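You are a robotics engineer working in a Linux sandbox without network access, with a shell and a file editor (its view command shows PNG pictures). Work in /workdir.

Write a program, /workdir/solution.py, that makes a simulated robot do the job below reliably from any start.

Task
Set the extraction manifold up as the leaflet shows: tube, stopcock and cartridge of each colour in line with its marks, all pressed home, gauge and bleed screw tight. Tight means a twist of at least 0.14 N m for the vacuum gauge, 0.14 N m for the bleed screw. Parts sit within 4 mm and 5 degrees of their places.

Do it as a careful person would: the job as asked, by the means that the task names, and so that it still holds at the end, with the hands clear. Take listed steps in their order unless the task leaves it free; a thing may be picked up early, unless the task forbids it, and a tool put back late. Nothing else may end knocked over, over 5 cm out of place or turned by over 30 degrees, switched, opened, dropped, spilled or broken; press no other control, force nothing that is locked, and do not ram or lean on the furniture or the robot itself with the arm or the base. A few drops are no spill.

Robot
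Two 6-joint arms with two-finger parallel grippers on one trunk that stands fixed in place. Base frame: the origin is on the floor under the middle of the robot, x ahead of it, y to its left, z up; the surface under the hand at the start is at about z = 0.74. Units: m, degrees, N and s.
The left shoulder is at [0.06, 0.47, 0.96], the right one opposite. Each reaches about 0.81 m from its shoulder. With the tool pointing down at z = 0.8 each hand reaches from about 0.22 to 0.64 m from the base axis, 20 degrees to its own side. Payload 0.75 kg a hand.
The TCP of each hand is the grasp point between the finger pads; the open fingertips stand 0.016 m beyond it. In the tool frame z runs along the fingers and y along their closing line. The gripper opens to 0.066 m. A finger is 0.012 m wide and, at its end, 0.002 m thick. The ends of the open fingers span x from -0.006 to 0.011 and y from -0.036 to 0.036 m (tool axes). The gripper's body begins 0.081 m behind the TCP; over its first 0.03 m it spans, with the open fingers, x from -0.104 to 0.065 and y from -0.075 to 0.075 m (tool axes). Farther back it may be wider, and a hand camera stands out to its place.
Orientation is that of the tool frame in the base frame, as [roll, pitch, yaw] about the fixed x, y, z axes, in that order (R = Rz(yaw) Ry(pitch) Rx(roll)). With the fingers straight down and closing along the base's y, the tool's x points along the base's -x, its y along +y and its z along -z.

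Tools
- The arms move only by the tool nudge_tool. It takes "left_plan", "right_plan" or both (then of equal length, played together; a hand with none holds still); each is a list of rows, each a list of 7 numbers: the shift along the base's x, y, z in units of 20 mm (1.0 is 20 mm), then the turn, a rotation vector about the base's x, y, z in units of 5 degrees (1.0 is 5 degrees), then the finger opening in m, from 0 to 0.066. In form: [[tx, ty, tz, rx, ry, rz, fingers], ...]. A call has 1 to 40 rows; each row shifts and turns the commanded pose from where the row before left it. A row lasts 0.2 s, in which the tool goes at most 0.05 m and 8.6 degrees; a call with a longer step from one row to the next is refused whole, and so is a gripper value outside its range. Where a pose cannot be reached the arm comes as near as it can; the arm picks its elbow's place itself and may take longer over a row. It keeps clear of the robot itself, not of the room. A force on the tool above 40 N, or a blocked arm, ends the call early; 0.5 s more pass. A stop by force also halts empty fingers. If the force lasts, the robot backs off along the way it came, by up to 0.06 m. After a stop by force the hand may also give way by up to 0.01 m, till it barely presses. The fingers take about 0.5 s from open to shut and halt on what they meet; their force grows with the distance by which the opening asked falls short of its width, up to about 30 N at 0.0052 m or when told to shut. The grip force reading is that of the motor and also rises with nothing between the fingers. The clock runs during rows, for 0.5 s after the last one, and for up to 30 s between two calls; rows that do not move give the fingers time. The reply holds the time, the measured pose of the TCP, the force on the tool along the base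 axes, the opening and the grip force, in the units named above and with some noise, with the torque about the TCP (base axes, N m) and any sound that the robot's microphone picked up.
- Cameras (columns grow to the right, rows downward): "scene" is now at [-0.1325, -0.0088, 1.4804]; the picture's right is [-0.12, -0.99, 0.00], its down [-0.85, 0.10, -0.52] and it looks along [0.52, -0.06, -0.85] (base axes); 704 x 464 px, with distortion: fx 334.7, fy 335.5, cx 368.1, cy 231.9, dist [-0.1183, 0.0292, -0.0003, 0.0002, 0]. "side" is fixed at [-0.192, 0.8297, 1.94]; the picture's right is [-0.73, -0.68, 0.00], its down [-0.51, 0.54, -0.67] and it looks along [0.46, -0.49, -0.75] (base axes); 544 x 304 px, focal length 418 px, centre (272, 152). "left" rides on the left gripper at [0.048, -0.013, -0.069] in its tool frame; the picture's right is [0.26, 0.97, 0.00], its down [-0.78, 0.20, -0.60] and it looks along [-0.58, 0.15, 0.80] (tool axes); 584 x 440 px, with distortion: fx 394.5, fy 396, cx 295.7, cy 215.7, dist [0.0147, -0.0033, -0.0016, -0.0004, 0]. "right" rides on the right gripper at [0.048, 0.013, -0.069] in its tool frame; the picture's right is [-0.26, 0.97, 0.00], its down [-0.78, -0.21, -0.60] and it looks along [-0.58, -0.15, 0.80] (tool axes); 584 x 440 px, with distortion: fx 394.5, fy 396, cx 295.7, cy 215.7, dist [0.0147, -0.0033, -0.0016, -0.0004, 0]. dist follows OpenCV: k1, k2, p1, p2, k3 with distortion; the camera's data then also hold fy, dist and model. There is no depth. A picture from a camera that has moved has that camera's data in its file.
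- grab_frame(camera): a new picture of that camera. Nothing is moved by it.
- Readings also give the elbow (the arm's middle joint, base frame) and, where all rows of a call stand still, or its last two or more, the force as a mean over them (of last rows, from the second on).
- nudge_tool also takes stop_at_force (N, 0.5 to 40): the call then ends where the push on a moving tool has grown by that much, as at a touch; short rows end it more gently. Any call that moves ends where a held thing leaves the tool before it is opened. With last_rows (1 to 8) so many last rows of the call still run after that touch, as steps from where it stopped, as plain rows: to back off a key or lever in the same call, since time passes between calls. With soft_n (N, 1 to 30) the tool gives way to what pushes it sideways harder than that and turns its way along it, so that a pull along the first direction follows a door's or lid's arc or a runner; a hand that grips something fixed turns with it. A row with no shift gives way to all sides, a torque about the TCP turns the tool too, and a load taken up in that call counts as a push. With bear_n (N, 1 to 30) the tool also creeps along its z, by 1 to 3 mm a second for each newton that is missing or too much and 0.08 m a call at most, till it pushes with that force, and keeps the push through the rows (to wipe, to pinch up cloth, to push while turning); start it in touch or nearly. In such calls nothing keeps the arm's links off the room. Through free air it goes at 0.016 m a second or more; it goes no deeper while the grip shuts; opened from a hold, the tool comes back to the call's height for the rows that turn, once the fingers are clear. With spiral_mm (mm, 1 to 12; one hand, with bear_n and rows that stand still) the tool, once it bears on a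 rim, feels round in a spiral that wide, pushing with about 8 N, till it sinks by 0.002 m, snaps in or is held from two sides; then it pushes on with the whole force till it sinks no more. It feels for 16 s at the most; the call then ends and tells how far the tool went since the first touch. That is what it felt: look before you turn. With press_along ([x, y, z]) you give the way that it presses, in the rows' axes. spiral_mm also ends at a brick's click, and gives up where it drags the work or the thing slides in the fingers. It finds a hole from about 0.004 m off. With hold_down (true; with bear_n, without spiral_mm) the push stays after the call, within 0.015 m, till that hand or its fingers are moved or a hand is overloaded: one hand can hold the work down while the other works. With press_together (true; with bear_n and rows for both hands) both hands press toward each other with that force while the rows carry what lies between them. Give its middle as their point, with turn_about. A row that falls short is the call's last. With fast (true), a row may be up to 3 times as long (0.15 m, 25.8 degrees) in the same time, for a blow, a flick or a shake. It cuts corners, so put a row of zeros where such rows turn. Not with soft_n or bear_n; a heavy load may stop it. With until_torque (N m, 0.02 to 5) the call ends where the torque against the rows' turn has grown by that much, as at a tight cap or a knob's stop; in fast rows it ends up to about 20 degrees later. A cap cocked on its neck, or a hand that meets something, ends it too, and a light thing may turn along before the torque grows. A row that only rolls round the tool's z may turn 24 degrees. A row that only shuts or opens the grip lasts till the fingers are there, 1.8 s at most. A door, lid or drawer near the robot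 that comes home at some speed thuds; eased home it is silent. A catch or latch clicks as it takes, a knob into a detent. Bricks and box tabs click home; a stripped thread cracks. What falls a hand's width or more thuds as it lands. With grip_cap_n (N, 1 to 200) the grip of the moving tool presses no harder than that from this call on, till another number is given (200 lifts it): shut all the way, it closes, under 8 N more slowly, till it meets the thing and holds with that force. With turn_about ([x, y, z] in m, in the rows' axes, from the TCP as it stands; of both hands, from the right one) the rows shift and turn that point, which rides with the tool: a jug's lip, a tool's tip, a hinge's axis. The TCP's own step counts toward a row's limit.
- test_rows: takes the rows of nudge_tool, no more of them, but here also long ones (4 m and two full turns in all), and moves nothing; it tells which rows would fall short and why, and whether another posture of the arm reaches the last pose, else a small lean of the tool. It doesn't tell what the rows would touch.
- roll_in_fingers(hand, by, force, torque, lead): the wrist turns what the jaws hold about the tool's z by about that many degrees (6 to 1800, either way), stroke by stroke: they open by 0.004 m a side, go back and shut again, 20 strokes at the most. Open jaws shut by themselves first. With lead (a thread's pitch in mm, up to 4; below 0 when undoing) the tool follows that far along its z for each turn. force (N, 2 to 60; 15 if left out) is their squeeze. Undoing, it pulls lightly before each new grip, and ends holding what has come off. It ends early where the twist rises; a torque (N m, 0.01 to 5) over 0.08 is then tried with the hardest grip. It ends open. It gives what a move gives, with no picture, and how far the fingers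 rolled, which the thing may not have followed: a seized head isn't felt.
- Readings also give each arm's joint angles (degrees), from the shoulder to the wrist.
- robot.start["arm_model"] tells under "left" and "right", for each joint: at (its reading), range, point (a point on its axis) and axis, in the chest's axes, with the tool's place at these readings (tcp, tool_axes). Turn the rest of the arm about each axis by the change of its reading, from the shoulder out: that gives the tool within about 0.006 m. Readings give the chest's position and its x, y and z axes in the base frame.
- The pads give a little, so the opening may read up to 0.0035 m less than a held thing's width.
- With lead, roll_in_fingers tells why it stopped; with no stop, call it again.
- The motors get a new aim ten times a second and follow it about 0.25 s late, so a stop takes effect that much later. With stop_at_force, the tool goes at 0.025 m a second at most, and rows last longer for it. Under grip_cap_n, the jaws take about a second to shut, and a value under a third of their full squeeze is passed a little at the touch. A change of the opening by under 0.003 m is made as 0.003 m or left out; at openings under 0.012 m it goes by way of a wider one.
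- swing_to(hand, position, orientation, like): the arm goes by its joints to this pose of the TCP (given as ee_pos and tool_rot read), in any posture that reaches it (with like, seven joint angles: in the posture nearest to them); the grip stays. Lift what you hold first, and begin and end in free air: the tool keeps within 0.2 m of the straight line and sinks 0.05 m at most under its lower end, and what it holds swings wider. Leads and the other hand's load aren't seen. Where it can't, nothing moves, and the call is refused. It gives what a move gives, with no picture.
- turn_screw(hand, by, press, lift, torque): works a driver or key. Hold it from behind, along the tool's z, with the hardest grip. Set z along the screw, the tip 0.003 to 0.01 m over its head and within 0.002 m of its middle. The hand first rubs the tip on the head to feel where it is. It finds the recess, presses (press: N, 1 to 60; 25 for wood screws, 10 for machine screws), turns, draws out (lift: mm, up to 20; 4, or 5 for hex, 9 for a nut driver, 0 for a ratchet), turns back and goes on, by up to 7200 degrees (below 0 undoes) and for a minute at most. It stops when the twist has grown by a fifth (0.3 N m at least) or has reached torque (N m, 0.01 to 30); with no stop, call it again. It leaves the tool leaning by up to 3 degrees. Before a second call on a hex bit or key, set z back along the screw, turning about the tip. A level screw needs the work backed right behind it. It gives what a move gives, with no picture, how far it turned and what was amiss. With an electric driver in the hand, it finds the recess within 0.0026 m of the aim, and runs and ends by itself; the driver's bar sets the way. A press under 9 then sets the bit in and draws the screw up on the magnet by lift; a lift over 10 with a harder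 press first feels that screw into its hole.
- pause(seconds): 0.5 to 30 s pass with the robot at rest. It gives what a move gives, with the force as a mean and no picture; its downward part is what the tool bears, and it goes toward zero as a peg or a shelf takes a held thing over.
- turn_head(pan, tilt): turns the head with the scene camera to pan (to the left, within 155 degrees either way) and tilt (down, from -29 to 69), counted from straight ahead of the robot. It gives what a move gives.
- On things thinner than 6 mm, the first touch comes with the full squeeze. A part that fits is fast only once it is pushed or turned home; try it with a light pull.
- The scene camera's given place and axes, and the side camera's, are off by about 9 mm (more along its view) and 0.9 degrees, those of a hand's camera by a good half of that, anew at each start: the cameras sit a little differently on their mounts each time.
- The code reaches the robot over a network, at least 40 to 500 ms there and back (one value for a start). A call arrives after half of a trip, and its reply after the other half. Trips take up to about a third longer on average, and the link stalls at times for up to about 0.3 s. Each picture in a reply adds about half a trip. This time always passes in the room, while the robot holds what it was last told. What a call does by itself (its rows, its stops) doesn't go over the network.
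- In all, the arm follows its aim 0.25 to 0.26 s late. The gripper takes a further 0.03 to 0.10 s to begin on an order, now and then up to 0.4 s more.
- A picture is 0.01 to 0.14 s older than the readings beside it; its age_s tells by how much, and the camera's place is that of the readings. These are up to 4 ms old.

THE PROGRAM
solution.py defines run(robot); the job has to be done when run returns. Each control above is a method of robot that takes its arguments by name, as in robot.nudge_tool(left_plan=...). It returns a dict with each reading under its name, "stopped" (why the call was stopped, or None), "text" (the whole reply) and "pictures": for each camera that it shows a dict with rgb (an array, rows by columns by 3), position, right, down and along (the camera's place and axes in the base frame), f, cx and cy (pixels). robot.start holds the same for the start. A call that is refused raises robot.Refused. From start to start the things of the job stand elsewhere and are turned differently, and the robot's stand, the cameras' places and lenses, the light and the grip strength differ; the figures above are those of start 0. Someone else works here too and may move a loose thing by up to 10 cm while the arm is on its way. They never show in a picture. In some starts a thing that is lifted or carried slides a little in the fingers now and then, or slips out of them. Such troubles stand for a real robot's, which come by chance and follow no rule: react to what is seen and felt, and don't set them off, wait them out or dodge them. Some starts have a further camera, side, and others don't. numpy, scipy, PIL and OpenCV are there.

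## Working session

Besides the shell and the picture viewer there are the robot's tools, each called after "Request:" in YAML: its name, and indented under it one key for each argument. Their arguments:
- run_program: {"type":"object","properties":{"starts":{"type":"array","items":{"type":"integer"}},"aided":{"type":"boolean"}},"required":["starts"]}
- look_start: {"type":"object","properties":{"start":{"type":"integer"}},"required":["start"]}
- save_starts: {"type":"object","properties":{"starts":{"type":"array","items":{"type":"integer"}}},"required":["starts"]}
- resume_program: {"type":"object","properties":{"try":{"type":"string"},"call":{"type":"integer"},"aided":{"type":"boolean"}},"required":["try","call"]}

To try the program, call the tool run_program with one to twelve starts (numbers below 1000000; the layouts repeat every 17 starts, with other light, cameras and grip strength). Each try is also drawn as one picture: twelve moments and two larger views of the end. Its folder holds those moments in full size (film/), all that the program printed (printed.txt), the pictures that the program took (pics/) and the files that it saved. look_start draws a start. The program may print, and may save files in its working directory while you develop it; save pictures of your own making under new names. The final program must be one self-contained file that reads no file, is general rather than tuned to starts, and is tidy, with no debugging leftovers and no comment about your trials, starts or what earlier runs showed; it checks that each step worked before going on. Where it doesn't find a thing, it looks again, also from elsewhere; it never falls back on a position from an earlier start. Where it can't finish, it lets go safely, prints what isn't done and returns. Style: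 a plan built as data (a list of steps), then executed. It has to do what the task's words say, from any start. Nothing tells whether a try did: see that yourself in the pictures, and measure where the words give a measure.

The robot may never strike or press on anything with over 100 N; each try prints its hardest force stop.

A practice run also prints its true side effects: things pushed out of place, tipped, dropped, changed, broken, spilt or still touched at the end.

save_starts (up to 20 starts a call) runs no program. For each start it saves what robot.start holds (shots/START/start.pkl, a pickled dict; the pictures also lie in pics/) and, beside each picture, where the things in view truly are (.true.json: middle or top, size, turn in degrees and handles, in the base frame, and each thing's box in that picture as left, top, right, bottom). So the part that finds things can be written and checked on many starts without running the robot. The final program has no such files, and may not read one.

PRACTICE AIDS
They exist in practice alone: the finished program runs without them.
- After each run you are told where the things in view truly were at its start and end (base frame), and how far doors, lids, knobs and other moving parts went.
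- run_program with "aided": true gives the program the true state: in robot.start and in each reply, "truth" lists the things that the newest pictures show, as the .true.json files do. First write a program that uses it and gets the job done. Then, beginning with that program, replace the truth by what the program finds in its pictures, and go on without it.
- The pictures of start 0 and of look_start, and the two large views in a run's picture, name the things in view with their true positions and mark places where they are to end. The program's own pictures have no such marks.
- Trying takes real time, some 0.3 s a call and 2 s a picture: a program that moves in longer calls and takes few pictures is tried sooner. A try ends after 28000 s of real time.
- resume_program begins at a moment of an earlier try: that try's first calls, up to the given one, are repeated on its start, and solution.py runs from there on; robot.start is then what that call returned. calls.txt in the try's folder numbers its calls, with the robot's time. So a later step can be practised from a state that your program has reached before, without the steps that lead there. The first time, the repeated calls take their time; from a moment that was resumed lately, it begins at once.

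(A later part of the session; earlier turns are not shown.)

Request:
run_program:
  starts: [136,139,145,147,148,149,150,151,152,153,154,156]

```text
start 136: the program ran to its end; ended at 1615 s after 714 calls; force stops 0; side effects: none; picture: runs/062_start136/film.png
truly, at the start (base frame, m): manifold tank middle [0.427, -0.066, 0.787], turned -105.0 degrees; tube carrier middle [0.434, 0.249, 0.782], turned -80.0 degrees; manifold lid middle [0.406, -0.397, 0.765], turned -91.0 degrees; red collection tube middle [0.574, 0.169, 0.781], turned -76.0 degrees; yellow collection tube middle [0.547, 0.277, 0.781], turned -76.0 degrees; green collection tube middle [0.582, 0.133, 0.781], turned -76.0 degrees; blue collection tube middle [0.556, 0.241, 0.781], turned -76.0 degrees; purple collection tube middle [0.565, 0.205, 0.781], turned -76.0 degrees; red stopcock middle [0.56, -0.278, 0.766], turned -90.0 degrees; red cartridge middle [0.666, 0.256, 0.781], turned -86.0 degrees; yellow stopcock middle [0.56, -0.315, 0.766], turned -90.0 degrees; yellow cartridge middle [0.673, 0.146, 0.781], turned -86.0 degrees; green stopcock middle [0.56, -0.204, 0.766], turned -90.0 degrees; green cartridge middle [0.668, 0.219, 0.781], turned -86.0 degrees; blue stopcock middle [0.561, -0.352, 0.766], turned -90.0 degrees; blue cartridge middle [0.664, 0.293, 0.781], turned -86.0 degrees
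truly, at the end (base frame, m): manifold tank middle [0.39, -0.015, 0.787], turned -85.0 degrees; tube carrier middle [0.391, -0.016, 0.788], turned -85.0 degrees; manifold lid middle [0.389, -0.021, 0.832], turned -85.0 degrees; red collection tube middle [0.384, 0.052, 0.787], turned -27.0 degrees; yellow collection tube middle [0.387, 0.018, 0.787], turned -145.0 degrees; green collection tube middle [0.391, -0.016, 0.787], turned -110.0 degrees; blue collection tube middle [0.394, -0.049, 0.787], turned -111.0 degrees; purple collection tube middle [0.397, -0.084, 0.787], turned -112.0 degrees; red stopcock middle [0.378, 0.052, 0.867], turned -85.0 degrees; red cartridge middle [0.383, 0.052, 0.914], turned -115.0 degrees; yellow stopcock middle [0.381, 0.018, 0.867], turned -87.0 degrees; yellow cartridge middle [0.386, 0.018, 0.914], turned -130.0 degrees; green stopcock middle [0.384, -0.016, 0.867], turned -86.0 degrees; green cartridge middle [0.389, -0.016, 0.914], turned -145.0 degrees; blue stopcock middle [0.387, -0.05, 0.867], turned -84.0 degrees; blue cartridge middle [0.392, -0.05, 0.914], turned -114.0 degrees
Done: find the things
Done: bring the tank within reach for the carrier
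Done: set the carrier into the tank
Done: bring the tank within reach for the tubes
Done: put the tubes into the carrier
Done: bring the tank within reach for the lid and its parts
Done: put the lid on
Done: screw the gauge in
Done: screw the bleed screw in
Done: press the stopcocks home
Done: press the cartridges home
Done: take the hands away

start 139: the program ran to its end; ended at 1479 s after 758 calls; force stops 0; side effects: none; picture: runs/062_start139/film.png
truly, at the start (base frame, m): manifold tank middle [0.423, 0.066, 0.787], turned 169.0 degrees; tube carrier middle [0.314, 0.318, 0.782], turned -91.0 degrees; manifold lid middle [0.345, -0.202, 0.765], turned 80.0 degrees; red collection tube middle [0.409, 0.211, 0.781], turned -92.0 degrees; yellow collection tube middle [0.414, 0.322, 0.781], turned -92.0 degrees; green collection tube middle [0.408, 0.174, 0.781], turned -92.0 degrees; blue collection tube middle [0.412, 0.285, 0.781], turned -92.0 degrees; purple collection tube middle [0.411, 0.248, 0.781], turned -92.0 degrees; red stopcock middle [0.473, -0.22, 0.766], turned -88.0 degrees; red cartridge middle [0.547, 0.323, 0.781], turned -102.0 degrees; yellow stopcock middle [0.475, -0.257, 0.766], turned -88.0 degrees; yellow cartridge middle [0.524, 0.214, 0.781], turned -102.0 degrees; green stopcock middle [0.471, -0.146, 0.766], turned -88.0 degrees; green cartridge middle [0.539, 0.287, 0.781], turned -102.0 degrees; blue stopcock middle [0.476, -0.294, 0.766], turned -88.0 degrees; blue cartridge middle [0.555, 0.359, 0.781], turned -102.0 degrees
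truly, at the end (base frame, m): manifold tank middle [0.326, -0.043, 0.787], turned 88.0 degrees; tube carrier middle [0.325, -0.043, 0.788], turned -93.0 degrees; manifold lid middle [0.325, -0.048, 0.832], turned -93.0 degrees; red collection tube middle [0.329, 0.025, 0.787], turned -154.0 degrees; green collection tube middle [0.325, -0.044, 0.787], turned -138.0 degrees; red stopcock middle [0.324, 0.026, 0.867], turned -92.0 degrees; red cartridge middle [0.328, 0.026, 0.914], turned -152.0 degrees; yellow stopcock middle [0.322, -0.008, 0.867], turned -93.0 degrees; yellow cartridge middle [0.327, -0.009, 0.914], turned -137.0 degrees; green stopcock middle [0.321, -0.042, 0.867], turned -92.0 degrees; green cartridge middle [0.325, -0.043, 0.914], turned 162.0 degrees; blue stopcock middle [0.319, -0.076, 0.867], turned -92.0 degrees; blue cartridge middle [0.324, -0.076, 0.914], turned -123.0 degrees; purple stopcock middle [0.318, -0.11, 0.867], turned -94.0 degrees; purple cartridge middle [0.322, -0.11, 0.914], turned -61.0 degrees; vacuum gauge middle [0.33, 0.074, 0.867], turned -87.0 degrees
Done: find the things
Done: bring the tank within reach for the carrier
Trying again: the carrier has moved
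Trying again: the carrier has moved
Done: set the carrier into the tank
Done: bring the tank within reach for the tubes
Done: put the tubes into the carrier
Done: bring the tank within reach for the lid and its parts
Done: put the lid on
Done: screw the gauge in
Done: screw the bleed screw in
Done: press the stopcocks home
Done: press the cartridges home
Done: take the hands away

start 145: the program ran to its end; ended at 1396 s after 756 calls; force stops 0; side effects: none; picture: runs/062_start145/film.png
truly, at the start (base frame, m): manifold tank middle [0.428, -0.029, 0.787], turned -113.0 degrees; tube carrier middle [0.254, 0.256, 0.782], turned -90.0 degrees; manifold lid middle [0.245, -0.306, 0.765], turned -93.0 degrees; red collection tube middle [0.333, 0.25, 0.781], turned -96.0 degrees; yellow collection tube middle [0.345, 0.361, 0.781], turned -96.0 degrees; green collection tube middle [0.329, 0.214, 0.781], turned -96.0 degrees; blue collection tube middle [0.341, 0.324, 0.781], turned -96.0 degrees; purple collection tube middle [0.337, 0.287, 0.781], turned -96.0 degrees; red stopcock middle [0.353, -0.287, 0.766], turned -88.0 degrees; red cartridge middle [0.432, 0.294, 0.781], turned -100.0 degrees; yellow stopcock middle [0.354, -0.324, 0.766], turned -88.0 degrees; yellow cartridge middle [0.413, 0.185, 0.781], turned -100.0 degrees; green stopcock middle [0.35, -0.213, 0.766], turned -88.0 degrees; green cartridge middle [0.425, 0.257, 0.781], turned -100.0 degrees; blue stopcock middle [0.355, -0.361, 0.766], turned -88.0 degrees; blue cartridge middle [0.438, 0.33, 0.781], turned -100.0 degrees
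truly, at the end (base frame, m): manifold tank middle [0.36, -0.025, 0.787], turned -63.0 degrees; tube carrier middle [0.362, -0.025, 0.788], turned -63.0 degrees; manifold lid middle [0.362, -0.031, 0.832], turned -63.0 degrees; red collection tube middle [0.331, 0.036, 0.787], turned -126.0 degrees; yellow collection tube middle [0.346, 0.005, 0.787], turned -134.0 degrees; green collection tube middle [0.361, -0.025, 0.787], turned -107.0 degrees; blue collection tube middle [0.377, -0.055, 0.787], turned -90.0 degrees; purple collection tube middle [0.393, -0.086, 0.787], turned -81.0 degrees; red stopcock middle [0.325, 0.032, 0.867], turned -63.0 degrees; red cartridge middle [0.329, 0.034, 0.914], turned -137.0 degrees; yellow stopcock middle [0.34, 0.002, 0.867], turned -62.0 degrees; yellow cartridge middle [0.344, 0.004, 0.914], turned -107.0 degrees; green stopcock middle [0.356, -0.028, 0.867], turned -64.0 degrees; green cartridge middle [0.36, -0.026, 0.914], turned -77.0 degrees; blue stopcock middle [0.371, -0.059, 0.867], turned -62.0 degrees; blue cartridge middle [0.375, -0.056, 0.914], turned -108.0 degrees
Done: find the things
Done: bring the tank within reach for the carrier
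Done: set the carrier into the tank
Done: bring the tank within reach for the tubes
Done: put the tubes into the carrier
Done: bring the tank within reach for the lid and its parts
Done: put the lid on
Done: screw the gauge in
Done: screw the bleed screw in
Done: press the stopcocks home
Done: press the cartridges home
Done: take the hands away

start 147: the program ran to its end; ended at 1580 s after 769 calls; force stops 0; side effects: none; picture: runs/062_start147/film.png
truly, at the start (base frame, m): manifold tank middle [0.39, -0.026, 0.787], turned 5.0 degrees; tube carrier middle [0.44, 0.419, 0.782], turned -149.0 degrees; manifold lid middle [0.283, -0.254, 0.765], turned -95.0 degrees; red collection tube middle [0.302, 0.153, 0.781], turned -105.0 degrees; yellow collection tube middle [0.331, 0.26, 0.781], turned -105.0 degrees; green collection tube middle [0.292, 0.117, 0.781], turned -105.0 degrees; blue collection tube middle [0.321, 0.225, 0.781], turned -105.0 degrees; purple collection tube middle [0.312, 0.189, 0.781], turned -105.0 degrees; red stopcock middle [0.411, -0.302, 0.766], turned -104.0 degrees; red cartridge middle [0.557, 0.227, 0.781], turned -86.0 degrees; yellow stopcock middle [0.402, -0.337, 0.766], turned -104.0 degrees; yellow cartridge middle [0.564, 0.116, 0.781], turned -86.0 degrees; green stopcock middle [0.429, -0.23, 0.766], turned -104.0 degrees; green cartridge middle [0.56, 0.19, 0.781], turned -86.0 degrees; blue stopcock middle [0.392, -0.373, 0.766], turned -104.0 degrees; blue cartridge middle [0.555, 0.264, 0.781], turned -86.0 degrees
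truly, at the end (base frame, m): manifold tank middle [0.386, -0.008, 0.787], turned -78.0 degrees; tube carrier middle [0.387, -0.008, 0.788], turned -78.0 degrees; manifold lid middle [0.387, -0.015, 0.832], turned -78.0 degrees; green collection tube middle [0.387, -0.007, 0.787], turned -145.0 degrees; red stopcock middle [0.367, 0.057, 0.867], turned -82.0 degrees; red cartridge middle [0.372, 0.057, 0.914], turned -108.0 degrees; yellow stopcock middle [0.374, 0.024, 0.867], turned -80.0 degrees; yellow cartridge middle [0.378, 0.024, 0.914], turned -92.0 degrees; green stopcock middle [0.381, -0.01, 0.867], turned -79.0 degrees; green cartridge middle [0.385, -0.009, 0.914], turned -77.0 degrees; blue stopcock middle [0.388, -0.043, 0.867], turned -78.0 degrees; blue cartridge middle [0.392, -0.042, 0.914], turned -109.0 degrees; purple stopcock middle [0.395, -0.076, 0.867], turned -78.0 degrees; purple cartridge middle [0.399, -0.075, 0.914], turned -63.0 degrees; vacuum gauge middle [0.362, 0.105, 0.867], turned -92.0 degrees; bleed screw middle [0.409, -0.122, 0.864], turned -36.0 degrees
Done: find the things
Done: bring the tank within reach for the carrier
Done: set the carrier into the tank
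Done: bring the tank within reach for the tubes
Done: put the tubes into the carrier
Done: bring the tank within reach for the lid and its parts
Done: put the lid on
Done: screw the gauge in
Done: screw the bleed screw in
Done: press the stopcocks home
Done: press the cartridges home
Done: take the hands away

start 148: the program ran to its end; ended at 1392 s after 727 calls; force stops 0; side effects: none; picture: runs/062_start148/film.png
truly, at the start (base frame, m): manifold tank middle [0.507, 0.029, 0.787], turned -110.0 degrees; tube carrier middle [0.331, 0.316, 0.782], turned -90.0 degrees; manifold lid middle [0.328, -0.173, 0.765], turned -103.0 degrees; red collection tube middle [0.455, 0.272, 0.781], turned -90.0 degrees; yellow collection tube middle [0.456, 0.383, 0.781], turned -90.0 degrees; green collection tube middle [0.455, 0.235, 0.781], turned -90.0 degrees; blue collection tube middle [0.456, 0.346, 0.781], turned -90.0 degrees; purple collection tube middle [0.456, 0.309, 0.781], turned -90.0 degrees; red stopcock middle [0.456, -0.232, 0.766], turned -89.0 degrees; red cartridge middle [0.518, 0.33, 0.781], turned -90.0 degrees; yellow stopcock middle [0.457, -0.269, 0.766], turned -89.0 degrees; yellow cartridge middle [0.517, 0.219, 0.781], turned -90.0 degrees; green stopcock middle [0.455, -0.158, 0.766], turned -89.0 degrees; green cartridge middle [0.518, 0.293, 0.781], turned -90.0 degrees; blue stopcock middle [0.458, -0.306, 0.766], turned -89.0 degrees; blue cartridge middle [0.518, 0.367, 0.781], turned -90.0 degrees
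truly, at the end (base frame, m): manifold tank middle [0.334, -0.004, 0.787], turned -90.0 degrees; tube carrier middle [0.334, -0.003, 0.788], turned -89.0 degrees; manifold lid middle [0.333, -0.009, 0.832], turned -90.0 degrees; red collection tube middle [0.334, 0.064, 0.787], turned -151.0 degrees; yellow collection tube middle [0.334, 0.031, 0.787], turned -161.0 degrees; green collection tube middle [0.335, -0.003, 0.787], turned -134.0 degrees; blue collection tube middle [0.335, -0.037, 0.787], turned -178.0 degrees; purple collection tube middle [0.336, -0.071, 0.787], turned -179.0 degrees; red stopcock middle [0.328, 0.065, 0.867], turned -90.0 degrees; red cartridge middle [0.333, 0.065, 0.914], turned -150.0 degrees; yellow stopcock middle [0.328, 0.031, 0.867], turned -89.0 degrees; yellow cartridge middle [0.333, 0.031, 0.914], turned -119.0 degrees; green stopcock middle [0.328, -0.003, 0.867], turned -89.0 degrees; green cartridge middle [0.333, -0.003, 0.914], turned -90.0 degrees; blue stopcock middle [0.329, -0.037, 0.867], turned -89.0 degrees; blue cartridge middle [0.333, -0.037, 0.914], turned -105.0 degrees
Done: find the things
Done: bring the tank within reach for the carrier
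Done: set the carrier into the tank
Done: bring the tank within reach for the tubes
Done: put the tubes into the carrier
Done: bring the tank within reach for the lid and its parts
Done: put the lid on
Done: screw the gauge in
Done: screw the bleed screw in
Done: press the stopcocks home
Done: press the cartridges home
Done: take the hands away

start 149: the program ran to its end; ended at 1409 s after 696 calls; force stops 0; side effects: none; picture: runs/062_start149/film.png
truly, at the start (base frame, m): manifold tank middle [0.481, 0.019, 0.787], turned -1.0 degrees; tube carrier middle [0.379, 0.368, 0.782], turned -100.0 degrees; manifold lid middle [0.353, -0.316, 0.765], turned -97.0 degrees; red collection tube middle [0.472, 0.263, 0.781], turned -91.0 degrees; yellow collection tube middle [0.473, 0.374, 0.781], turned -91.0 degrees; green collection tube middle [0.471, 0.226, 0.781], turned -91.0 degrees; blue collection tube middle [0.472, 0.337, 0.781], turned -91.0 degrees; purple collection tube middle [0.472, 0.3, 0.781], turned -91.0 degrees; red stopcock middle [0.445, -0.31, 0.766], turned -90.0 degrees; red cartridge middle [0.564, 0.322, 0.781], turned -89.0 degrees; yellow stopcock middle [0.445, -0.347, 0.766], turned -90.0 degrees; yellow cartridge middle [0.565, 0.211, 0.781], turned -89.0 degrees; green stopcock middle [0.445, -0.236, 0.766], turned -90.0 degrees; green cartridge middle [0.564, 0.285, 0.781], turned -89.0 degrees; blue stopcock middle [0.445, -0.384, 0.766], turned -90.0 degrees; blue cartridge middle [0.563, 0.359, 0.781], turned -89.0 degrees
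truly, at the end (base frame, m): manifold tank middle [0.344, 0.008, 0.787], turned -82.0 degrees; tube carrier middle [0.345, 0.007, 0.788], turned -82.0 degrees; manifold lid middle [0.344, 0.001, 0.832], turned -82.0 degrees; green collection tube middle [0.345, 0.007, 0.787], turned -126.0 degrees; red stopcock middle [0.329, 0.073, 0.867], turned -83.0 degrees; red cartridge middle [0.334, 0.073, 0.915], turned -142.0 degrees; yellow stopcock middle [0.334, 0.04, 0.867], turned -84.0 degrees; yellow cartridge middle [0.339, 0.04, 0.914], turned -112.0 degrees; green stopcock middle [0.339, 0.006, 0.867], turned -84.0 degrees; green cartridge middle [0.344, 0.006, 0.914], turned -82.0 degrees; blue stopcock middle [0.344, -0.028, 0.867], turned -82.0 degrees; blue cartridge middle [0.348, -0.027, 0.914], turned -112.0 degrees; purple stopcock middle [0.349, -0.061, 0.867], turned -81.0 degrees; purple cartridge middle [0.353, -0.061, 0.914], turned -66.0 degrees; vacuum gauge middle [0.327, 0.121, 0.867], turned -5.0 degrees; bleed screw middle [0.36, -0.108, 0.864], turned 6.0 degrees
Done: find the things
Done: bring the tank within reach for the carrier
Done: set the carrier into the tank
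Done: bring the tank within reach for the tubes
Done: put the tubes into the carrier
Done: bring the tank within reach for the lid and its parts
Done: put the lid on
Done: screw the gauge in
Done: screw the bleed screw in
Done: press the stopcocks home
Done: press the cartridges home
Done: take the hands away

start 150: the program ran to its end; ended at 1821 s after 779 calls; force stops 4, the hardest at 44 N; side effects: none; picture: runs/062_start150/film.png
truly, at the start (base frame, m): manifold tank middle [0.472, -0.05, 0.787], turned -177.0 degrees; tube carrier middle [0.307, 0.176, 0.782], turned -90.0 degrees; manifold lid middle [0.333, -0.305, 0.765], turned 95.0 degrees; red collection tube middle [0.464, 0.209, 0.781], turned -66.0 degrees; yellow collection tube middle [0.418, 0.311, 0.781], turned -66.0 degrees; green collection tube middle [0.479, 0.175, 0.781], turned -66.0 degrees; blue collection tube middle [0.433, 0.277, 0.781], turned -66.0 degrees; purple collection tube middle [0.448, 0.243, 0.781], turned -66.0 degrees; red stopcock middle [0.433, -0.383, 0.766], turned -89.0 degrees; red cartridge middle [0.568, 0.273, 0.781], turned -98.0 degrees; yellow stopcock middle [0.433, -0.42, 0.766], turned -89.0 degrees; yellow cartridge middle [0.552, 0.163, 0.781], turned -98.0 degrees; green stopcock middle [0.431, -0.309, 0.766], turned -89.0 degrees; green cartridge middle [0.562, 0.236, 0.781], turned -98.0 degrees; blue stopcock middle [0.434, -0.457, 0.766], turned -89.0 degrees; blue cartridge middle [0.573, 0.31, 0.781], turned -98.0 degrees
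truly, at the end (base frame, m): manifold tank middle [0.393, -0.045, 0.787], turned -71.0 degrees; tube carrier middle [0.393, -0.046, 0.788], turned -71.0 degrees; manifold lid middle [0.394, -0.052, 0.832], turned -70.0 degrees; red collection tube middle [0.371, 0.019, 0.787], turned -100.0 degrees; yellow collection tube middle [0.382, -0.013, 0.787], turned -56.0 degrees; green collection tube middle [0.393, -0.045, 0.787], turned -26.0 degrees; blue collection tube middle [0.404, -0.078, 0.787], turned -24.0 degrees; purple collection tube middle [0.415, -0.11, 0.787], turned -13.0 degrees; red stopcock middle [0.365, 0.016, 0.867], turned -72.0 degrees; red cartridge middle [0.37, 0.017, 0.914], turned -130.0 degrees; yellow stopcock middle [0.376, -0.016, 0.867], turned -71.0 degrees; yellow cartridge middle [0.381, -0.015, 0.914], turned -114.0 degrees; green stopcock middle [0.388, -0.048, 0.867], turned -70.0 degrees; green cartridge middle [0.392, -0.046, 0.914], turned -175.0 degrees; blue stopcock middle [0.399, -0.08, 0.867], turned -70.0 degrees; blue cartridge middle [0.403, -0.078, 0.914], turned -100.0 degrees
Done: find the things
Trying again: the tank was not found
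Done: bring the tank within reach for the carrier
Done: set the carrier into the tank
Done: bring the tank within reach for the tubes
Done: put the tubes into the carrier
Done: bring the tank within reach for the lid and its parts
Trying again: the lid has slipped out of the fingers
Done: put the lid on
Done: screw the gauge in
Done: screw the bleed screw in
Done: press the stopcocks home
Done: press the cartridges home
Done: take the hands away

start 151: the program ran to its end; ended at 1458 s after 734 calls; force stops 0; side effects: none; picture: runs/062_start151/film.png
truly, at the start (base frame, m): manifold tank middle [0.589, -0.06, 0.787], turned 84.0 degrees; tube carrier middle [0.326, 0.31, 0.782], turned -92.0 degrees; manifold lid middle [0.354, -0.283, 0.765], turned -93.0 degrees; red collection tube middle [0.409, 0.193, 0.781], turned -95.0 degrees; yellow collection tube middle [0.42, 0.303, 0.781], turned -95.0 degrees; green collection tube middle [0.406, 0.156, 0.781], turned -95.0 degrees; blue collection tube middle [0.416, 0.266, 0.781], turned -95.0 degrees; purple collection tube middle [0.413, 0.229, 0.781], turned -95.0 degrees; red stopcock middle [0.486, -0.346, 0.766], turned -93.0 degrees; red cartridge middle [0.554, 0.249, 0.781], turned -57.0 degrees; yellow stopcock middle [0.484, -0.383, 0.766], turned -93.0 degrees; yellow cartridge middle [0.614, 0.155, 0.781], turned -57.0 degrees; green stopcock middle [0.49, -0.272, 0.766], turned -93.0 degrees; green cartridge middle [0.574, 0.218, 0.781], turned -57.0 degrees; blue stopcock middle [0.482, -0.42, 0.766], turned -93.0 degrees; blue cartridge middle [0.534, 0.28, 0.781], turned -57.0 degrees
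truly, at the end (base frame, m): manifold tank middle [0.38, 0.005, 0.787], turned 119.0 degrees; tube carrier middle [0.38, 0.003, 0.788], turned -60.0 degrees; manifold lid middle [0.383, -0.002, 0.832], turned -61.0 degrees; red collection tube middle [0.347, 0.062, 0.787], turned -125.0 degrees; yellow collection tube middle [0.364, 0.033, 0.787], turned -131.0 degrees; green collection tube middle [0.38, 0.004, 0.787], turned -106.0 degrees; blue collection tube middle [0.396, -0.026, 0.787], turned -150.0 degrees; purple collection tube middle [0.414, -0.056, 0.787], turned -150.0 degrees; red stopcock middle [0.342, 0.06, 0.867], turned -60.0 degrees; red cartridge middle [0.347, 0.062, 0.914], turned -89.0 degrees; yellow stopcock middle [0.359, 0.031, 0.867], turned -61.0 degrees; yellow cartridge middle [0.363, 0.032, 0.914], turned -90.0 degrees; green stopcock middle [0.376, 0.001, 0.867], turned -61.0 degrees; green cartridge middle [0.38, 0.003, 0.914], turned -75.0 degrees; blue stopcock middle [0.392, -0.029, 0.867], turned -60.0 degrees; blue cartridge middle [0.396, -0.027, 0.914], turned -89.0 degrees
Done: find the things
Done: bring the tank within reach for the carrier
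Done: set the carrier into the tank
Done: bring the tank within reach for the tubes
Done: put the tubes into the carrier
Done: bring the tank within reach for the lid and its parts
Done: put the lid on
Done: screw the gauge in
Done: screw the bleed screw in
Done: press the stopcocks home
Done: press the cartridges home
Done: take the hands away

start 152: the program ran to its end; ended at 1599 s after 717 calls; force stops 2, the hardest at 40 N; side effects: none; picture: runs/062_start152/film.png
truly, at the start (base frame, m): manifold tank middle [0.526, 0.0, 0.787], turned -43.0 degrees; tube carrier middle [0.334, 0.295, 0.782], turned -87.0 degrees; manifold lid middle [0.318, -0.368, 0.765], turned -93.0 degrees; red collection tube middle [0.42, 0.216, 0.781], turned -87.0 degrees; yellow collection tube middle [0.414, 0.327, 0.781], turned -87.0 degrees; green collection tube middle [0.422, 0.179, 0.781], turned -87.0 degrees; blue collection tube middle [0.416, 0.29, 0.781], turned -87.0 degrees; purple collection tube middle [0.418, 0.253, 0.781], turned -87.0 degrees; red stopcock middle [0.46, -0.288, 0.766], turned -121.0 degrees; red cartridge middle [0.523, 0.279, 0.781], turned -94.0 degrees; yellow stopcock middle [0.442, -0.32, 0.766], turned -121.0 degrees; yellow cartridge middle [0.516, 0.169, 0.781], turned -94.0 degrees; green stopcock middle [0.498, -0.224, 0.766], turned -121.0 degrees; green cartridge middle [0.521, 0.242, 0.781], turned -94.0 degrees; blue stopcock middle [0.423, -0.352, 0.766], turned -121.0 degrees; blue cartridge middle [0.526, 0.316, 0.781], turned -94.0 degrees
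truly, at the end (base frame, m): manifold tank middle [0.331, -0.01, 0.787], turned -83.0 degrees; tube carrier middle [0.332, -0.011, 0.788], turned -83.0 degrees; manifold lid middle [0.331, -0.017, 0.832], turned -83.0 degrees; yellow collection tube middle [0.328, 0.022, 0.787], turned -146.0 degrees; blue collection tube middle [0.336, -0.045, 0.787], turned -128.0 degrees; purple collection tube middle [0.34, -0.079, 0.787], turned -173.0 degrees; red stopcock middle [0.317, 0.056, 0.867], turned -85.0 degrees; red cartridge middle [0.321, 0.056, 0.914], turned -142.0 degrees; yellow stopcock middle [0.321, 0.022, 0.867], turned -84.0 degrees; yellow cartridge middle [0.326, 0.023, 0.914], turned -113.0 degrees; green stopcock middle [0.326, -0.011, 0.867], turned -83.0 degrees; green cartridge middle [0.33, -0.011, 0.915], turned -98.0 degrees; blue stopcock middle [0.33, -0.045, 0.867], turned -83.0 degrees; blue cartridge middle [0.334, -0.045, 0.914], turned -113.0 degrees; purple stopcock middle [0.334, -0.079, 0.867], turned -84.0 degrees; purple cartridge middle [0.338, -0.078, 0.914], turned -68.0 degrees
Done: find the things
Done: bring the tank within reach for the carrier
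Done: set the carrier into the tank
Done: bring the tank within reach for the tubes
Done: put the tubes into the carrier
Done: bring the tank within reach for the lid and its parts
Done: put the lid on
Done: screw the gauge in
Done: screw the bleed screw in
Done: press the stopcocks home
Done: press the cartridges home
Done: take the hands away

start 153: the program ran to its end; ended at 1657 s after 713 calls; force stops 0; side effects: none; picture: runs/062_start153/film.png
truly, at the start (base frame, m): manifold tank middle [0.427, -0.066, 0.787], turned -105.0 degrees; tube carrier middle [0.434, 0.249, 0.782], turned -80.0 degrees; manifold lid middle [0.406, -0.397, 0.765], turned -91.0 degrees; red collection tube middle [0.574, 0.169, 0.781], turned -76.0 degrees; yellow collection tube middle [0.547, 0.277, 0.781], turned -76.0 degrees; green collection tube middle [0.582, 0.133, 0.781], turned -76.0 degrees; blue collection tube middle [0.556, 0.241, 0.781], turned -76.0 degrees; purple collection tube middle [0.565, 0.205, 0.781], turned -76.0 degrees; red stopcock middle [0.56, -0.278, 0.766], turned -90.0 degrees; red cartridge middle [0.666, 0.256, 0.781], turned -86.0 degrees; yellow stopcock middle [0.56, -0.315, 0.766], turned -90.0 degrees; yellow cartridge middle [0.673, 0.146, 0.781], turned -86.0 degrees; green stopcock middle [0.56, -0.204, 0.766], turned -90.0 degrees; green cartridge middle [0.668, 0.219, 0.781], turned -86.0 degrees; blue stopcock middle [0.561, -0.352, 0.766], turned -90.0 degrees; blue cartridge middle [0.664, 0.293, 0.781], turned -86.0 degrees
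truly, at the end (base frame, m): manifold tank middle [0.389, -0.016, 0.787], turned -86.0 degrees; tube carrier middle [0.389, -0.015, 0.788], turned -86.0 degrees; manifold lid middle [0.388, -0.022, 0.832], turned -86.0 degrees; red collection tube middle [0.385, 0.052, 0.787], turned -56.0 degrees; yellow collection tube middle [0.387, 0.018, 0.787], turned -150.0 degrees; green collection tube middle [0.39, -0.015, 0.787], turned -116.0 degrees; blue collection tube middle [0.391, -0.049, 0.787], turned -116.0 degrees; purple collection tube middle [0.394, -0.084, 0.787], turned -115.0 degrees; red stopcock middle [0.379, 0.051, 0.867], turned -87.0 degrees; red cartridge middle [0.383, 0.051, 0.914], turned -130.0 degrees; yellow stopcock middle [0.381, 0.017, 0.867], turned -87.0 degrees; yellow cartridge middle [0.386, 0.017, 0.914], turned -115.0 degrees; green stopcock middle [0.383, -0.017, 0.867], turned -86.0 degrees; green cartridge middle [0.388, -0.017, 0.914], turned -146.0 degrees; blue stopcock middle [0.386, -0.051, 0.867], turned -86.0 degrees; blue cartridge middle [0.39, -0.051, 0.914], turned -116.0 degrees
Done: find the things
Done: bring the tank within reach for the carrier
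Done: set the carrier into the tank
Done: bring the tank within reach for the tubes
Done: put the tubes into the carrier
Done: bring the tank within reach for the lid and its parts
Done: put the lid on
Done: screw the gauge in
Done: screw the bleed screw in
Done: press the stopcocks home
Done: press the cartridges home
Done: take the hands away

start 154: the program ran to its end; ended at 1599 s after 776 calls; force stops 0; side effects: none; picture: runs/062_start154/film.png
truly, at the start (base frame, m): manifold tank middle [0.61, -0.089, 0.787], turned 119.0 degrees; tube carrier middle [0.443, 0.08, 0.782], turned -90.0 degrees; manifold lid middle [0.438, -0.398, 0.765], turned -84.0 degrees; red collection tube middle [0.55, 0.176, 0.781], turned -119.0 degrees; yellow collection tube middle [0.603, 0.273, 0.781], turned -119.0 degrees; green collection tube middle [0.532, 0.143, 0.781], turned -119.0 degrees; blue collection tube middle [0.585, 0.241, 0.781], turned -119.0 degrees; purple collection tube middle [0.567, 0.208, 0.781], turned -119.0 degrees; red stopcock middle [0.56, -0.404, 0.766], turned -77.0 degrees; red cartridge middle [0.68, 0.251, 0.781], turned -82.0 degrees; yellow stopcock middle [0.568, -0.44, 0.766], turned -77.0 degrees; yellow cartridge middle [0.696, 0.141, 0.781], turned -82.0 degrees; green stopcock middle [0.543, -0.332, 0.766], turned -77.0 degrees; green cartridge middle [0.685, 0.214, 0.781], turned -82.0 degrees; blue stopcock middle [0.577, -0.476, 0.766], turned -77.0 degrees; blue cartridge middle [0.675, 0.287, 0.781], turned -82.0 degrees
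truly, at the end (base frame, m): manifold tank middle [0.44, -0.012, 0.787], turned 95.0 degrees; tube carrier middle [0.441, -0.013, 0.788], turned -86.0 degrees; manifold lid middle [0.44, -0.019, 0.832], turned -86.0 degrees; red collection tube middle [0.436, 0.054, 0.787], turned -175.0 degrees; yellow collection tube middle [0.439, 0.021, 0.787], turned 167.0 degrees; green collection tube middle [0.441, -0.013, 0.787], turned -101.0 degrees; blue collection tube middle [0.444, -0.048, 0.787], turned -174.0 degrees; purple collection tube middle [0.447, -0.081, 0.787], turned -175.0 degrees; red stopcock middle [0.43, 0.055, 0.867], turned -86.0 degrees; red cartridge middle [0.435, 0.055, 0.914], turned -115.0 degrees; yellow stopcock middle [0.433, 0.021, 0.867], turned -85.0 degrees; yellow cartridge middle [0.437, 0.021, 0.914], turned -100.0 degrees; green stopcock middle [0.435, -0.013, 0.867], turned -86.0 degrees; green cartridge middle [0.44, -0.013, 0.914], turned -146.0 degrees; blue stopcock middle [0.438, -0.047, 0.867], turned -85.0 degrees; blue cartridge middle [0.442, -0.047, 0.914], turned -117.0 degrees
Done: find the things
Done: bring the tank within reach for the carrier
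Done: set the carrier into the tank
Done: bring the tank within reach for the tubes
Done: put the tubes into the carrier
Done: bring the tank within reach for the lid and its parts
Done: put the lid on
Done: screw the gauge in
Done: screw the bleed screw in
Done: press the stopcocks home
Done: press the cartridges home
Done: take the hands away

start 156: the program ran to its end; ended at 1416 s after 715 calls; force stops 0; side effects: none; picture: runs/062_start156/film.png
truly, at the start (base frame, m): manifold tank middle [0.423, 0.066, 0.787], turned 169.0 degrees; tube carrier middle [0.314, 0.318, 0.782], turned -91.0 degrees; manifold lid middle [0.345, -0.202, 0.765], turned 80.0 degrees; red collection tube middle [0.409, 0.211, 0.781], turned -92.0 degrees; yellow collection tube middle [0.414, 0.322, 0.781], turned -92.0 degrees; green collection tube middle [0.408, 0.174, 0.781], turned -92.0 degrees; blue collection tube middle [0.412, 0.285, 0.781], turned -92.0 degrees; purple collection tube middle [0.411, 0.248, 0.781], turned -92.0 degrees; red stopcock middle [0.473, -0.22, 0.766], turned -88.0 degrees; red cartridge middle [0.547, 0.323, 0.781], turned -102.0 degrees; yellow stopcock middle [0.475, -0.257, 0.766], turned -88.0 degrees; yellow cartridge middle [0.524, 0.214, 0.781], turned -102.0 degrees; green stopcock middle [0.471, -0.146, 0.766], turned -88.0 degrees; green cartridge middle [0.539, 0.287, 0.781], turned -102.0 degrees; blue stopcock middle [0.476, -0.294, 0.766], turned -88.0 degrees; blue cartridge middle [0.555, 0.359, 0.781], turned -102.0 degrees
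truly, at the end (base frame, m): manifold tank middle [0.329, -0.042, 0.787], turned 88.0 degrees; tube carrier middle [0.327, -0.043, 0.788], turned -92.0 degrees; manifold lid middle [0.327, -0.048, 0.832], turned -92.0 degrees; red collection tube middle [0.33, 0.025, 0.787], turned -154.0 degrees; yellow collection tube middle [0.329, -0.008, 0.787], turned -164.0 degrees; green collection tube middle [0.327, -0.043, 0.787], turned -138.0 degrees; blue collection tube middle [0.325, -0.077, 0.787], turned 178.0 degrees; purple collection tube middle [0.325, -0.112, 0.787], turned 104.0 degrees; red stopcock middle [0.326, 0.026, 0.867], turned -95.0 degrees; red cartridge middle [0.331, 0.025, 0.914], turned -152.0 degrees; yellow stopcock middle [0.325, -0.008, 0.867], turned -91.0 degrees; yellow cartridge middle [0.329, -0.009, 0.914], turned -137.0 degrees; green stopcock middle [0.323, -0.042, 0.867], turned -92.0 degrees; green cartridge middle [0.328, -0.043, 0.914], turned 163.0 degrees; blue stopcock middle [0.322, -0.076, 0.867], turned -91.0 degrees; blue cartridge middle [0.327, -0.077, 0.914], turned -124.0 degrees
Done: find the things
Done: bring the tank within reach for the carrier
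Done: set the carrier into the tank
Done: bring the tank within reach for the tubes
Done: put the tubes into the carrier
Done: bring the tank within reach for the lid and its parts
Done: put the lid on
Done: screw the gauge in
Done: screw the bleed screw in
Done: press the stopcocks home
Done: press the cartridges home
Done: take the hands away
```

```bash
cd /workdir/dev; python endv.py 062; cat endv.py; cat pm.py; grep -n "snap" /workdir/runs/062_start147/calls.txt | head -20; sed -n 1,5p /workdir/runs/062_start147/calls.txt | cut -c1-200
```

```text
# end scene of each try of a run, cropped round the manifold
import sys,glob,re,cv2,numpy as np
out=[]
for d in sorted(glob.glob('/workdir/runs/%s_*'%sys.argv[1])):
    im=cv2.imread(sorted(glob.glob(d+'/film/*'))[-1])
    hsv=cv2.cvtColor(im,cv2.COLOR_BGR2HSV); m=(hsv[...,1]>110)&(hsv[...,2]>70); m[:185]=0; m[350:]=0; m[:,:200]=0; m[:,450:]=0
    ys,xs=np.nonzero(m); cx,cy=int(np.median(xs)),int(np.median(ys))
    c=cv2.resize(im[cy-55:cy+60,cx-85:cx+85],None,fx=2.4,fy=2.4,interpolation=cv2.INTER_CUBIC)
    cv2.putText(c,d.split('start')[-1],(4,18),0,.6,(0,0,255),2); out.append(c)
while len(out)%3: out.append(out[0]*0)
cv2.imwrite('/tmp/a.png',np.vstack([np.hstack(out[i:i+3]) for i in range(0,len(out),3)]))
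import sys,glob
from PIL import Image,ImageDraw
run=sorted(glob.glob('/workdir/runs/%s*'%sys.argv[1]))[-1]; cols=int(sys.argv[2]); sc=float(sys.argv[3])
lo,hi=int(sys.argv[4]),int(sys.argv[5]); st=int(sys.argv[6]) if len(sys.argv)>6 else 1
fs=[f for f in sorted(glob.glob(run+'/pics/*.png')) if lo<=int(f.split('/')[-1].split('_')[0])<=hi][::st]
ims=[]
for f in fs:
    im=Image.open(f).convert('RGB'); im=im.rotate(180) if 'scene' not in f and 'side' not in f else im
    im=im.resize((int(584*sc),int(440*sc)),Image.LANCZOS); ImageDraw.Draw(im).text((4,4),f.split('/')[-1],fill='yellow'); ims.append(im)
w,h=ims[0].size; M=Image.new('RGB',(w*cols,h*((len(ims)+cols-1)//cols)))
for i,im in enumerate(ims): M.paste(im,((i%cols)*w,(i//cols)*h))
M.save('/tmp/a.png'); print(len(ims),M.size)
1 5.8 s nudge_tool
2 10.3 s nudge_tool
3 11.6 s turn_head
4 11.8 s grab_frame
5 17.3 s nudge_tool
```

View /tmp/a.png

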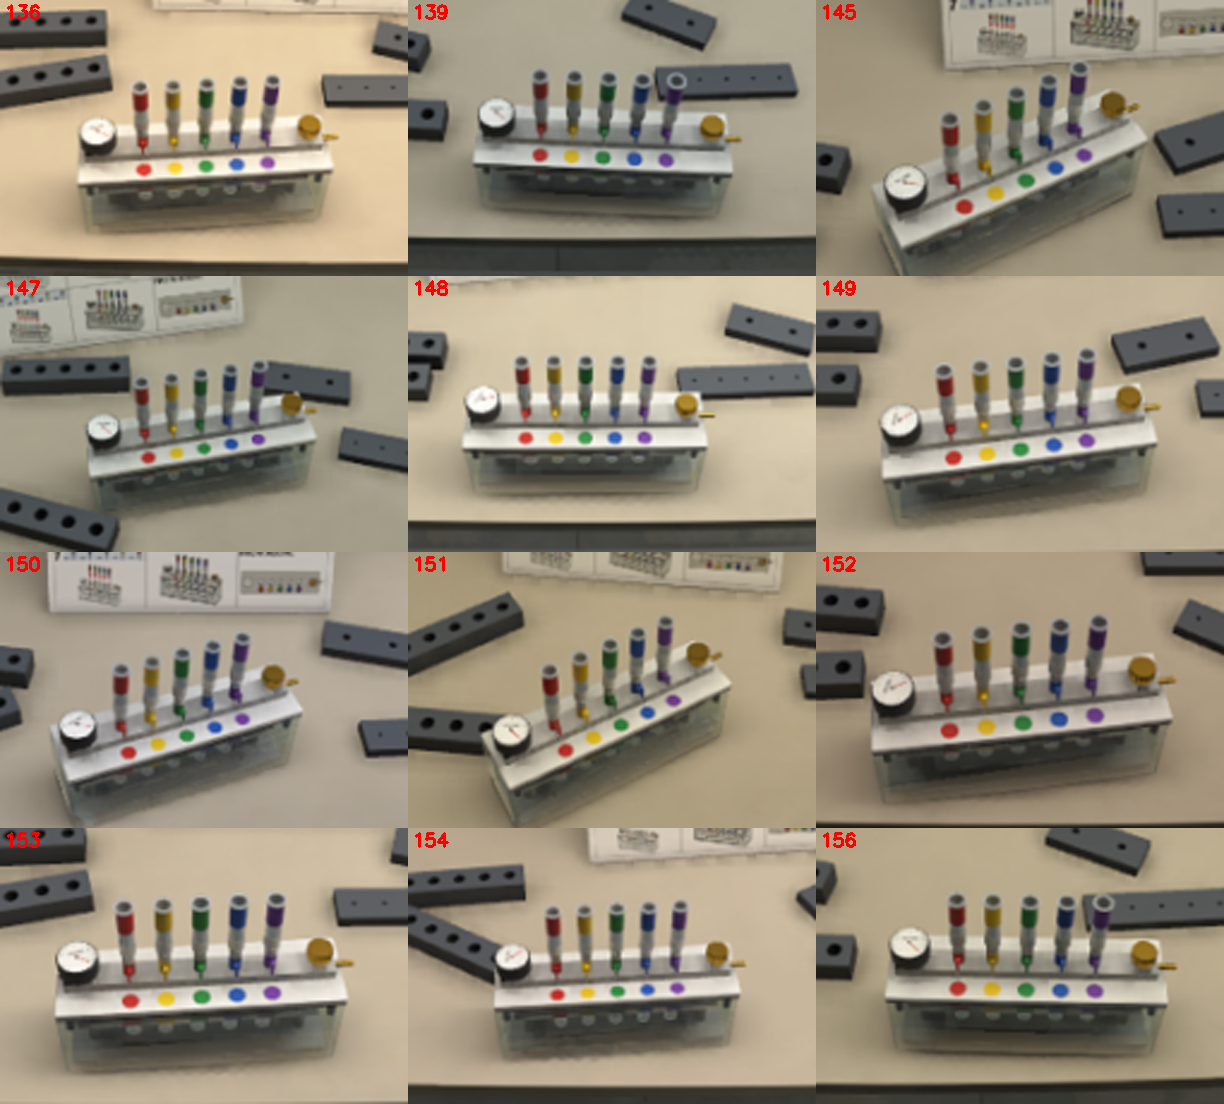

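```bash
cd /workdir/dev; cp ../solution.py final062.py; ls /workdir/runs/062_start150; cat /workdir/runs/062_start150/printed.txt; awk '{print $4}' /workdir/runs/062_start150/calls.txt | sort | uniq -c; grep -vn "nudge_tool$\|grab_frame$" /workdir/runs/062_start150/calls.txt | head -20;  grep -vn "nudge_tool$\|grab_frame$" /workdir/runs/062_start152/calls.txt | head; ls /workdir/runs/062_start150/pics | grep -c png; ls /workdir/runs/062_start150/pics | grep scene.png; cat dbg.py | head -70
```

```text
calls.txt
film
film.png
pics
printed.txt
solution.py
Done: find the things
Trying again: the tank was not found
Done: bring the tank within reach for the carrier
Done: set the carrier into the tank
Done: bring the tank within reach for the tubes
Done: put the tubes into the carrier
Done: bring the tank within reach for the lid and its parts
Trying again: the lid has slipped out of the fingers
Done: put the lid on
Done: screw the gauge in
Done: screw the bleed screw in
Done: press the stopcocks home
Done: press the cartridges home
Done: take the hands away
    266 grab_frame
    512 nudge_tool
      1 turn_head
3:3 12.0 s turn_head
3:3 12.1 s turn_head
270
000_scene.png
006_scene.png
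062_scene.png
import pickle as _pk, time as _time, os as _os, sys as _sys
np.set_printoptions(precision=3, suppress=True, linewidth=200)
Cylinder.through = 0
_LOG = open('log.txt', 'w'); _REC = []; _S = {'n': 0, 'calls': 0, 'clock': 0.0, 'grabs': 0}
def log(*a): _LOG.write('[%d %.0fs] ' % (_S['calls'], _S['clock']) + ' '.join(str(v) for v in a) + '\n'); _LOG.flush()
def rec(tag, r): _REC.append((tag, r))
def save(): _pk.dump(_REC, open('log.pkl', 'wb'))
def fmt(f): return '(%.1f %.1f %.1f|%.1f %.1f %.1f)' % (*f[:3, 3] * 1e3, *np.degrees(turn_vector(f[:3, :3])))
def _who():
    f, o = _sys._getframe(2), []
    while f and len(o) < 4:
        if f.f_code.co_name[0] not in '<_' and f.f_code.co_name not in ('send', 'glide', 'reach', 'run', 'fit_at'): o.append(f.f_code.co_name)
        f = f.f_back
    return '<'.join(o)
_fit0 = Fit.__init__
def _fit(self, picture, model, others, guess, *a, **k):
    _fit0(self, picture, model, others, guess, *a, **k)
    if not hasattr(picture, 'n'): _S['n'] += 1; picture.n = _S['n']; picture.drawn = []
    m = self.matches; who = _who()
    if 'make_out' in who: return
    log('   fit p%d %s s%.2f w%.2f d%.2f n%d ch' % (picture.n, who, self.support, self.weakest, self.doubt * 1e3, m.count), (self.change[:3] * 1e3).round(1), np.degrees(self.change[3:]).round(1))
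    if 'read_rack' not in who and 'make_out' not in who: _REC.append(dict(n=picture.n, k=_S['grabs'] - 1, call=_S['calls'], who=who, frame=picture.frame.copy(), bench=picture.bench, model=model, others=others, guess=guess, a=a, kw=k, result=self.frame, truth=_S.get('last', {}).get('truth')))
    if 'read_rack' in who and self.support < 0.75: return
    e, q = self._nearest(m.predict(self.frame), 1.0)
    picture.drawn.append((picture.project(apply(self.frame, m.points)), e, q))
    im = np.clip(picture.colours * picture.bench * (170 / picture.bench.mean()), 0, 255).astype('uint8')
    for px, e, q in picture.drawn:
        for p, ee, qq in zip(px, e, q):
            cv2.circle(im, tuple(int(v) for v in np.clip(p, -99, 999) * 16), 12, (0, 255, 0) if abs(ee) < 1.5 and qq > 0.12 else (255, 0, 0) if qq > 0.12 else (0, 200, 255), -1, cv2.LINE_AA, 4)
    im = np.ascontiguousarray(im[::-1, ::-1, ::-1]); cv2.putText(im, 'p%d c%d %s' % (picture.n, _S['calls'], who), (4, 14), 0, 0.42, (0, 255, 255), 1, cv2.LINE_AA)
    cv2.imwrite('p%03d.jpg' % picture.n, im, [1, 88])
Fit.__init__ = _fit
class Spy:
    def __init__(self, robot): self._r = robot
    def __getattr__(self, name):
        f = getattr(self._r, name)
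        if name in ('start', 'Refused'): return f
        def call(*a, **k):
            plan = next((x for x in k if x.endswith('_plan')), None); left = _S.get('drop')
            if plan and left is not None and plan[:-5] == _S['dropper'] and k[plan][0][6] == 0:
                rows = k[plan]; _S['drop'] -= len(rows)
                if _S['drop'] < 0:
                    _S['drop'] = None; wide = min(_S['held'] + 0.012, 0.066)
                    f(**{plan: rows[:left] + [[*w[:6], wide] for w in rows[left:left + 2]][:40 - left]}); _S['calls'] += 1
                    r = dict(f(**{plan: [[0.0] * 7]}), stopped='forced drop'); _S['calls'] += 1; _S['last'] = r; log('FORCED DROP')
                    return r
            r = f(*a, **k); _S['calls'] += 1; _S['clock'] = r.get('clock', _S['clock']); _S['last'] = r
            _S['grabs'] += name == 'grab_frame'
            if name == 'grab_frame' and 'heard' in r['text']: log('GRAB HEARD', [l for l in r['text'].split('\n') if 'heard' in l])
            if name != 'grab_frame':
                h = 'left' if 'left_plan' in k or k.get('hand') == 'left' else 'right'; rows = k.get(h + '_plan', [])
                o = {x: v for x, v in k.items() if not x.endswith('plan')}
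                extra = [l[:150] for l in dict.fromkeys(r['text'].split('\n')) if not l.startswith(('left_', 'right_', 'clock', 'chest', 'head', 'left joints', 'right joints', 'stops so far'))]
                log('   ', name[:5], h[0], len(rows), _who(), o or '', 'F', np.array(r[h + '_contact_force']), 'w%.1f' % (r[h + '_grip_width'] * 1e3), 'z%.1f' % (r[h + '_ee_pos'][2] * 1e3), *extra)
            return r
        return call
_glide0 = Arm.glide
def _glide(self, *t, **k):
    r = _glide0(self, *t, **k); e = self.tool[:3, 3] - t[-1][:3, 3]
    log('      miss', (e * 1e3).round(1), np.degrees(turn_vector(self.tool[:3, :3] @ t[-1][:3, :3].T)).round(1), *(('sag', np.degrees(self.sag).round(2), 'play', np.degrees(self.play).round(2)) if _S.get('kf') else ()))
    return r
Arm.glide = _glide
def truth(*names):
    for t in _S['last'].get('truth', []):
        if any(n.replace(' tube', ' collection').replace('black ', '').replace('brass ', '').replace(' cartridge', ' ') in t['name'] and n.split()[-1] in t['name'] for n in names): log('   TRUE', t['name'], *[t.get(k) for k in ('centre', 'yaw', 'tilt', 'foot_top_z')])

def rel(a, b):
    b = b.replace(' tube', ' collection')
    T = [[t for t in _S['last'].get('truth', []) if n in t['name']] for n in (a, b)]
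    if T[0] and T[1]:
```

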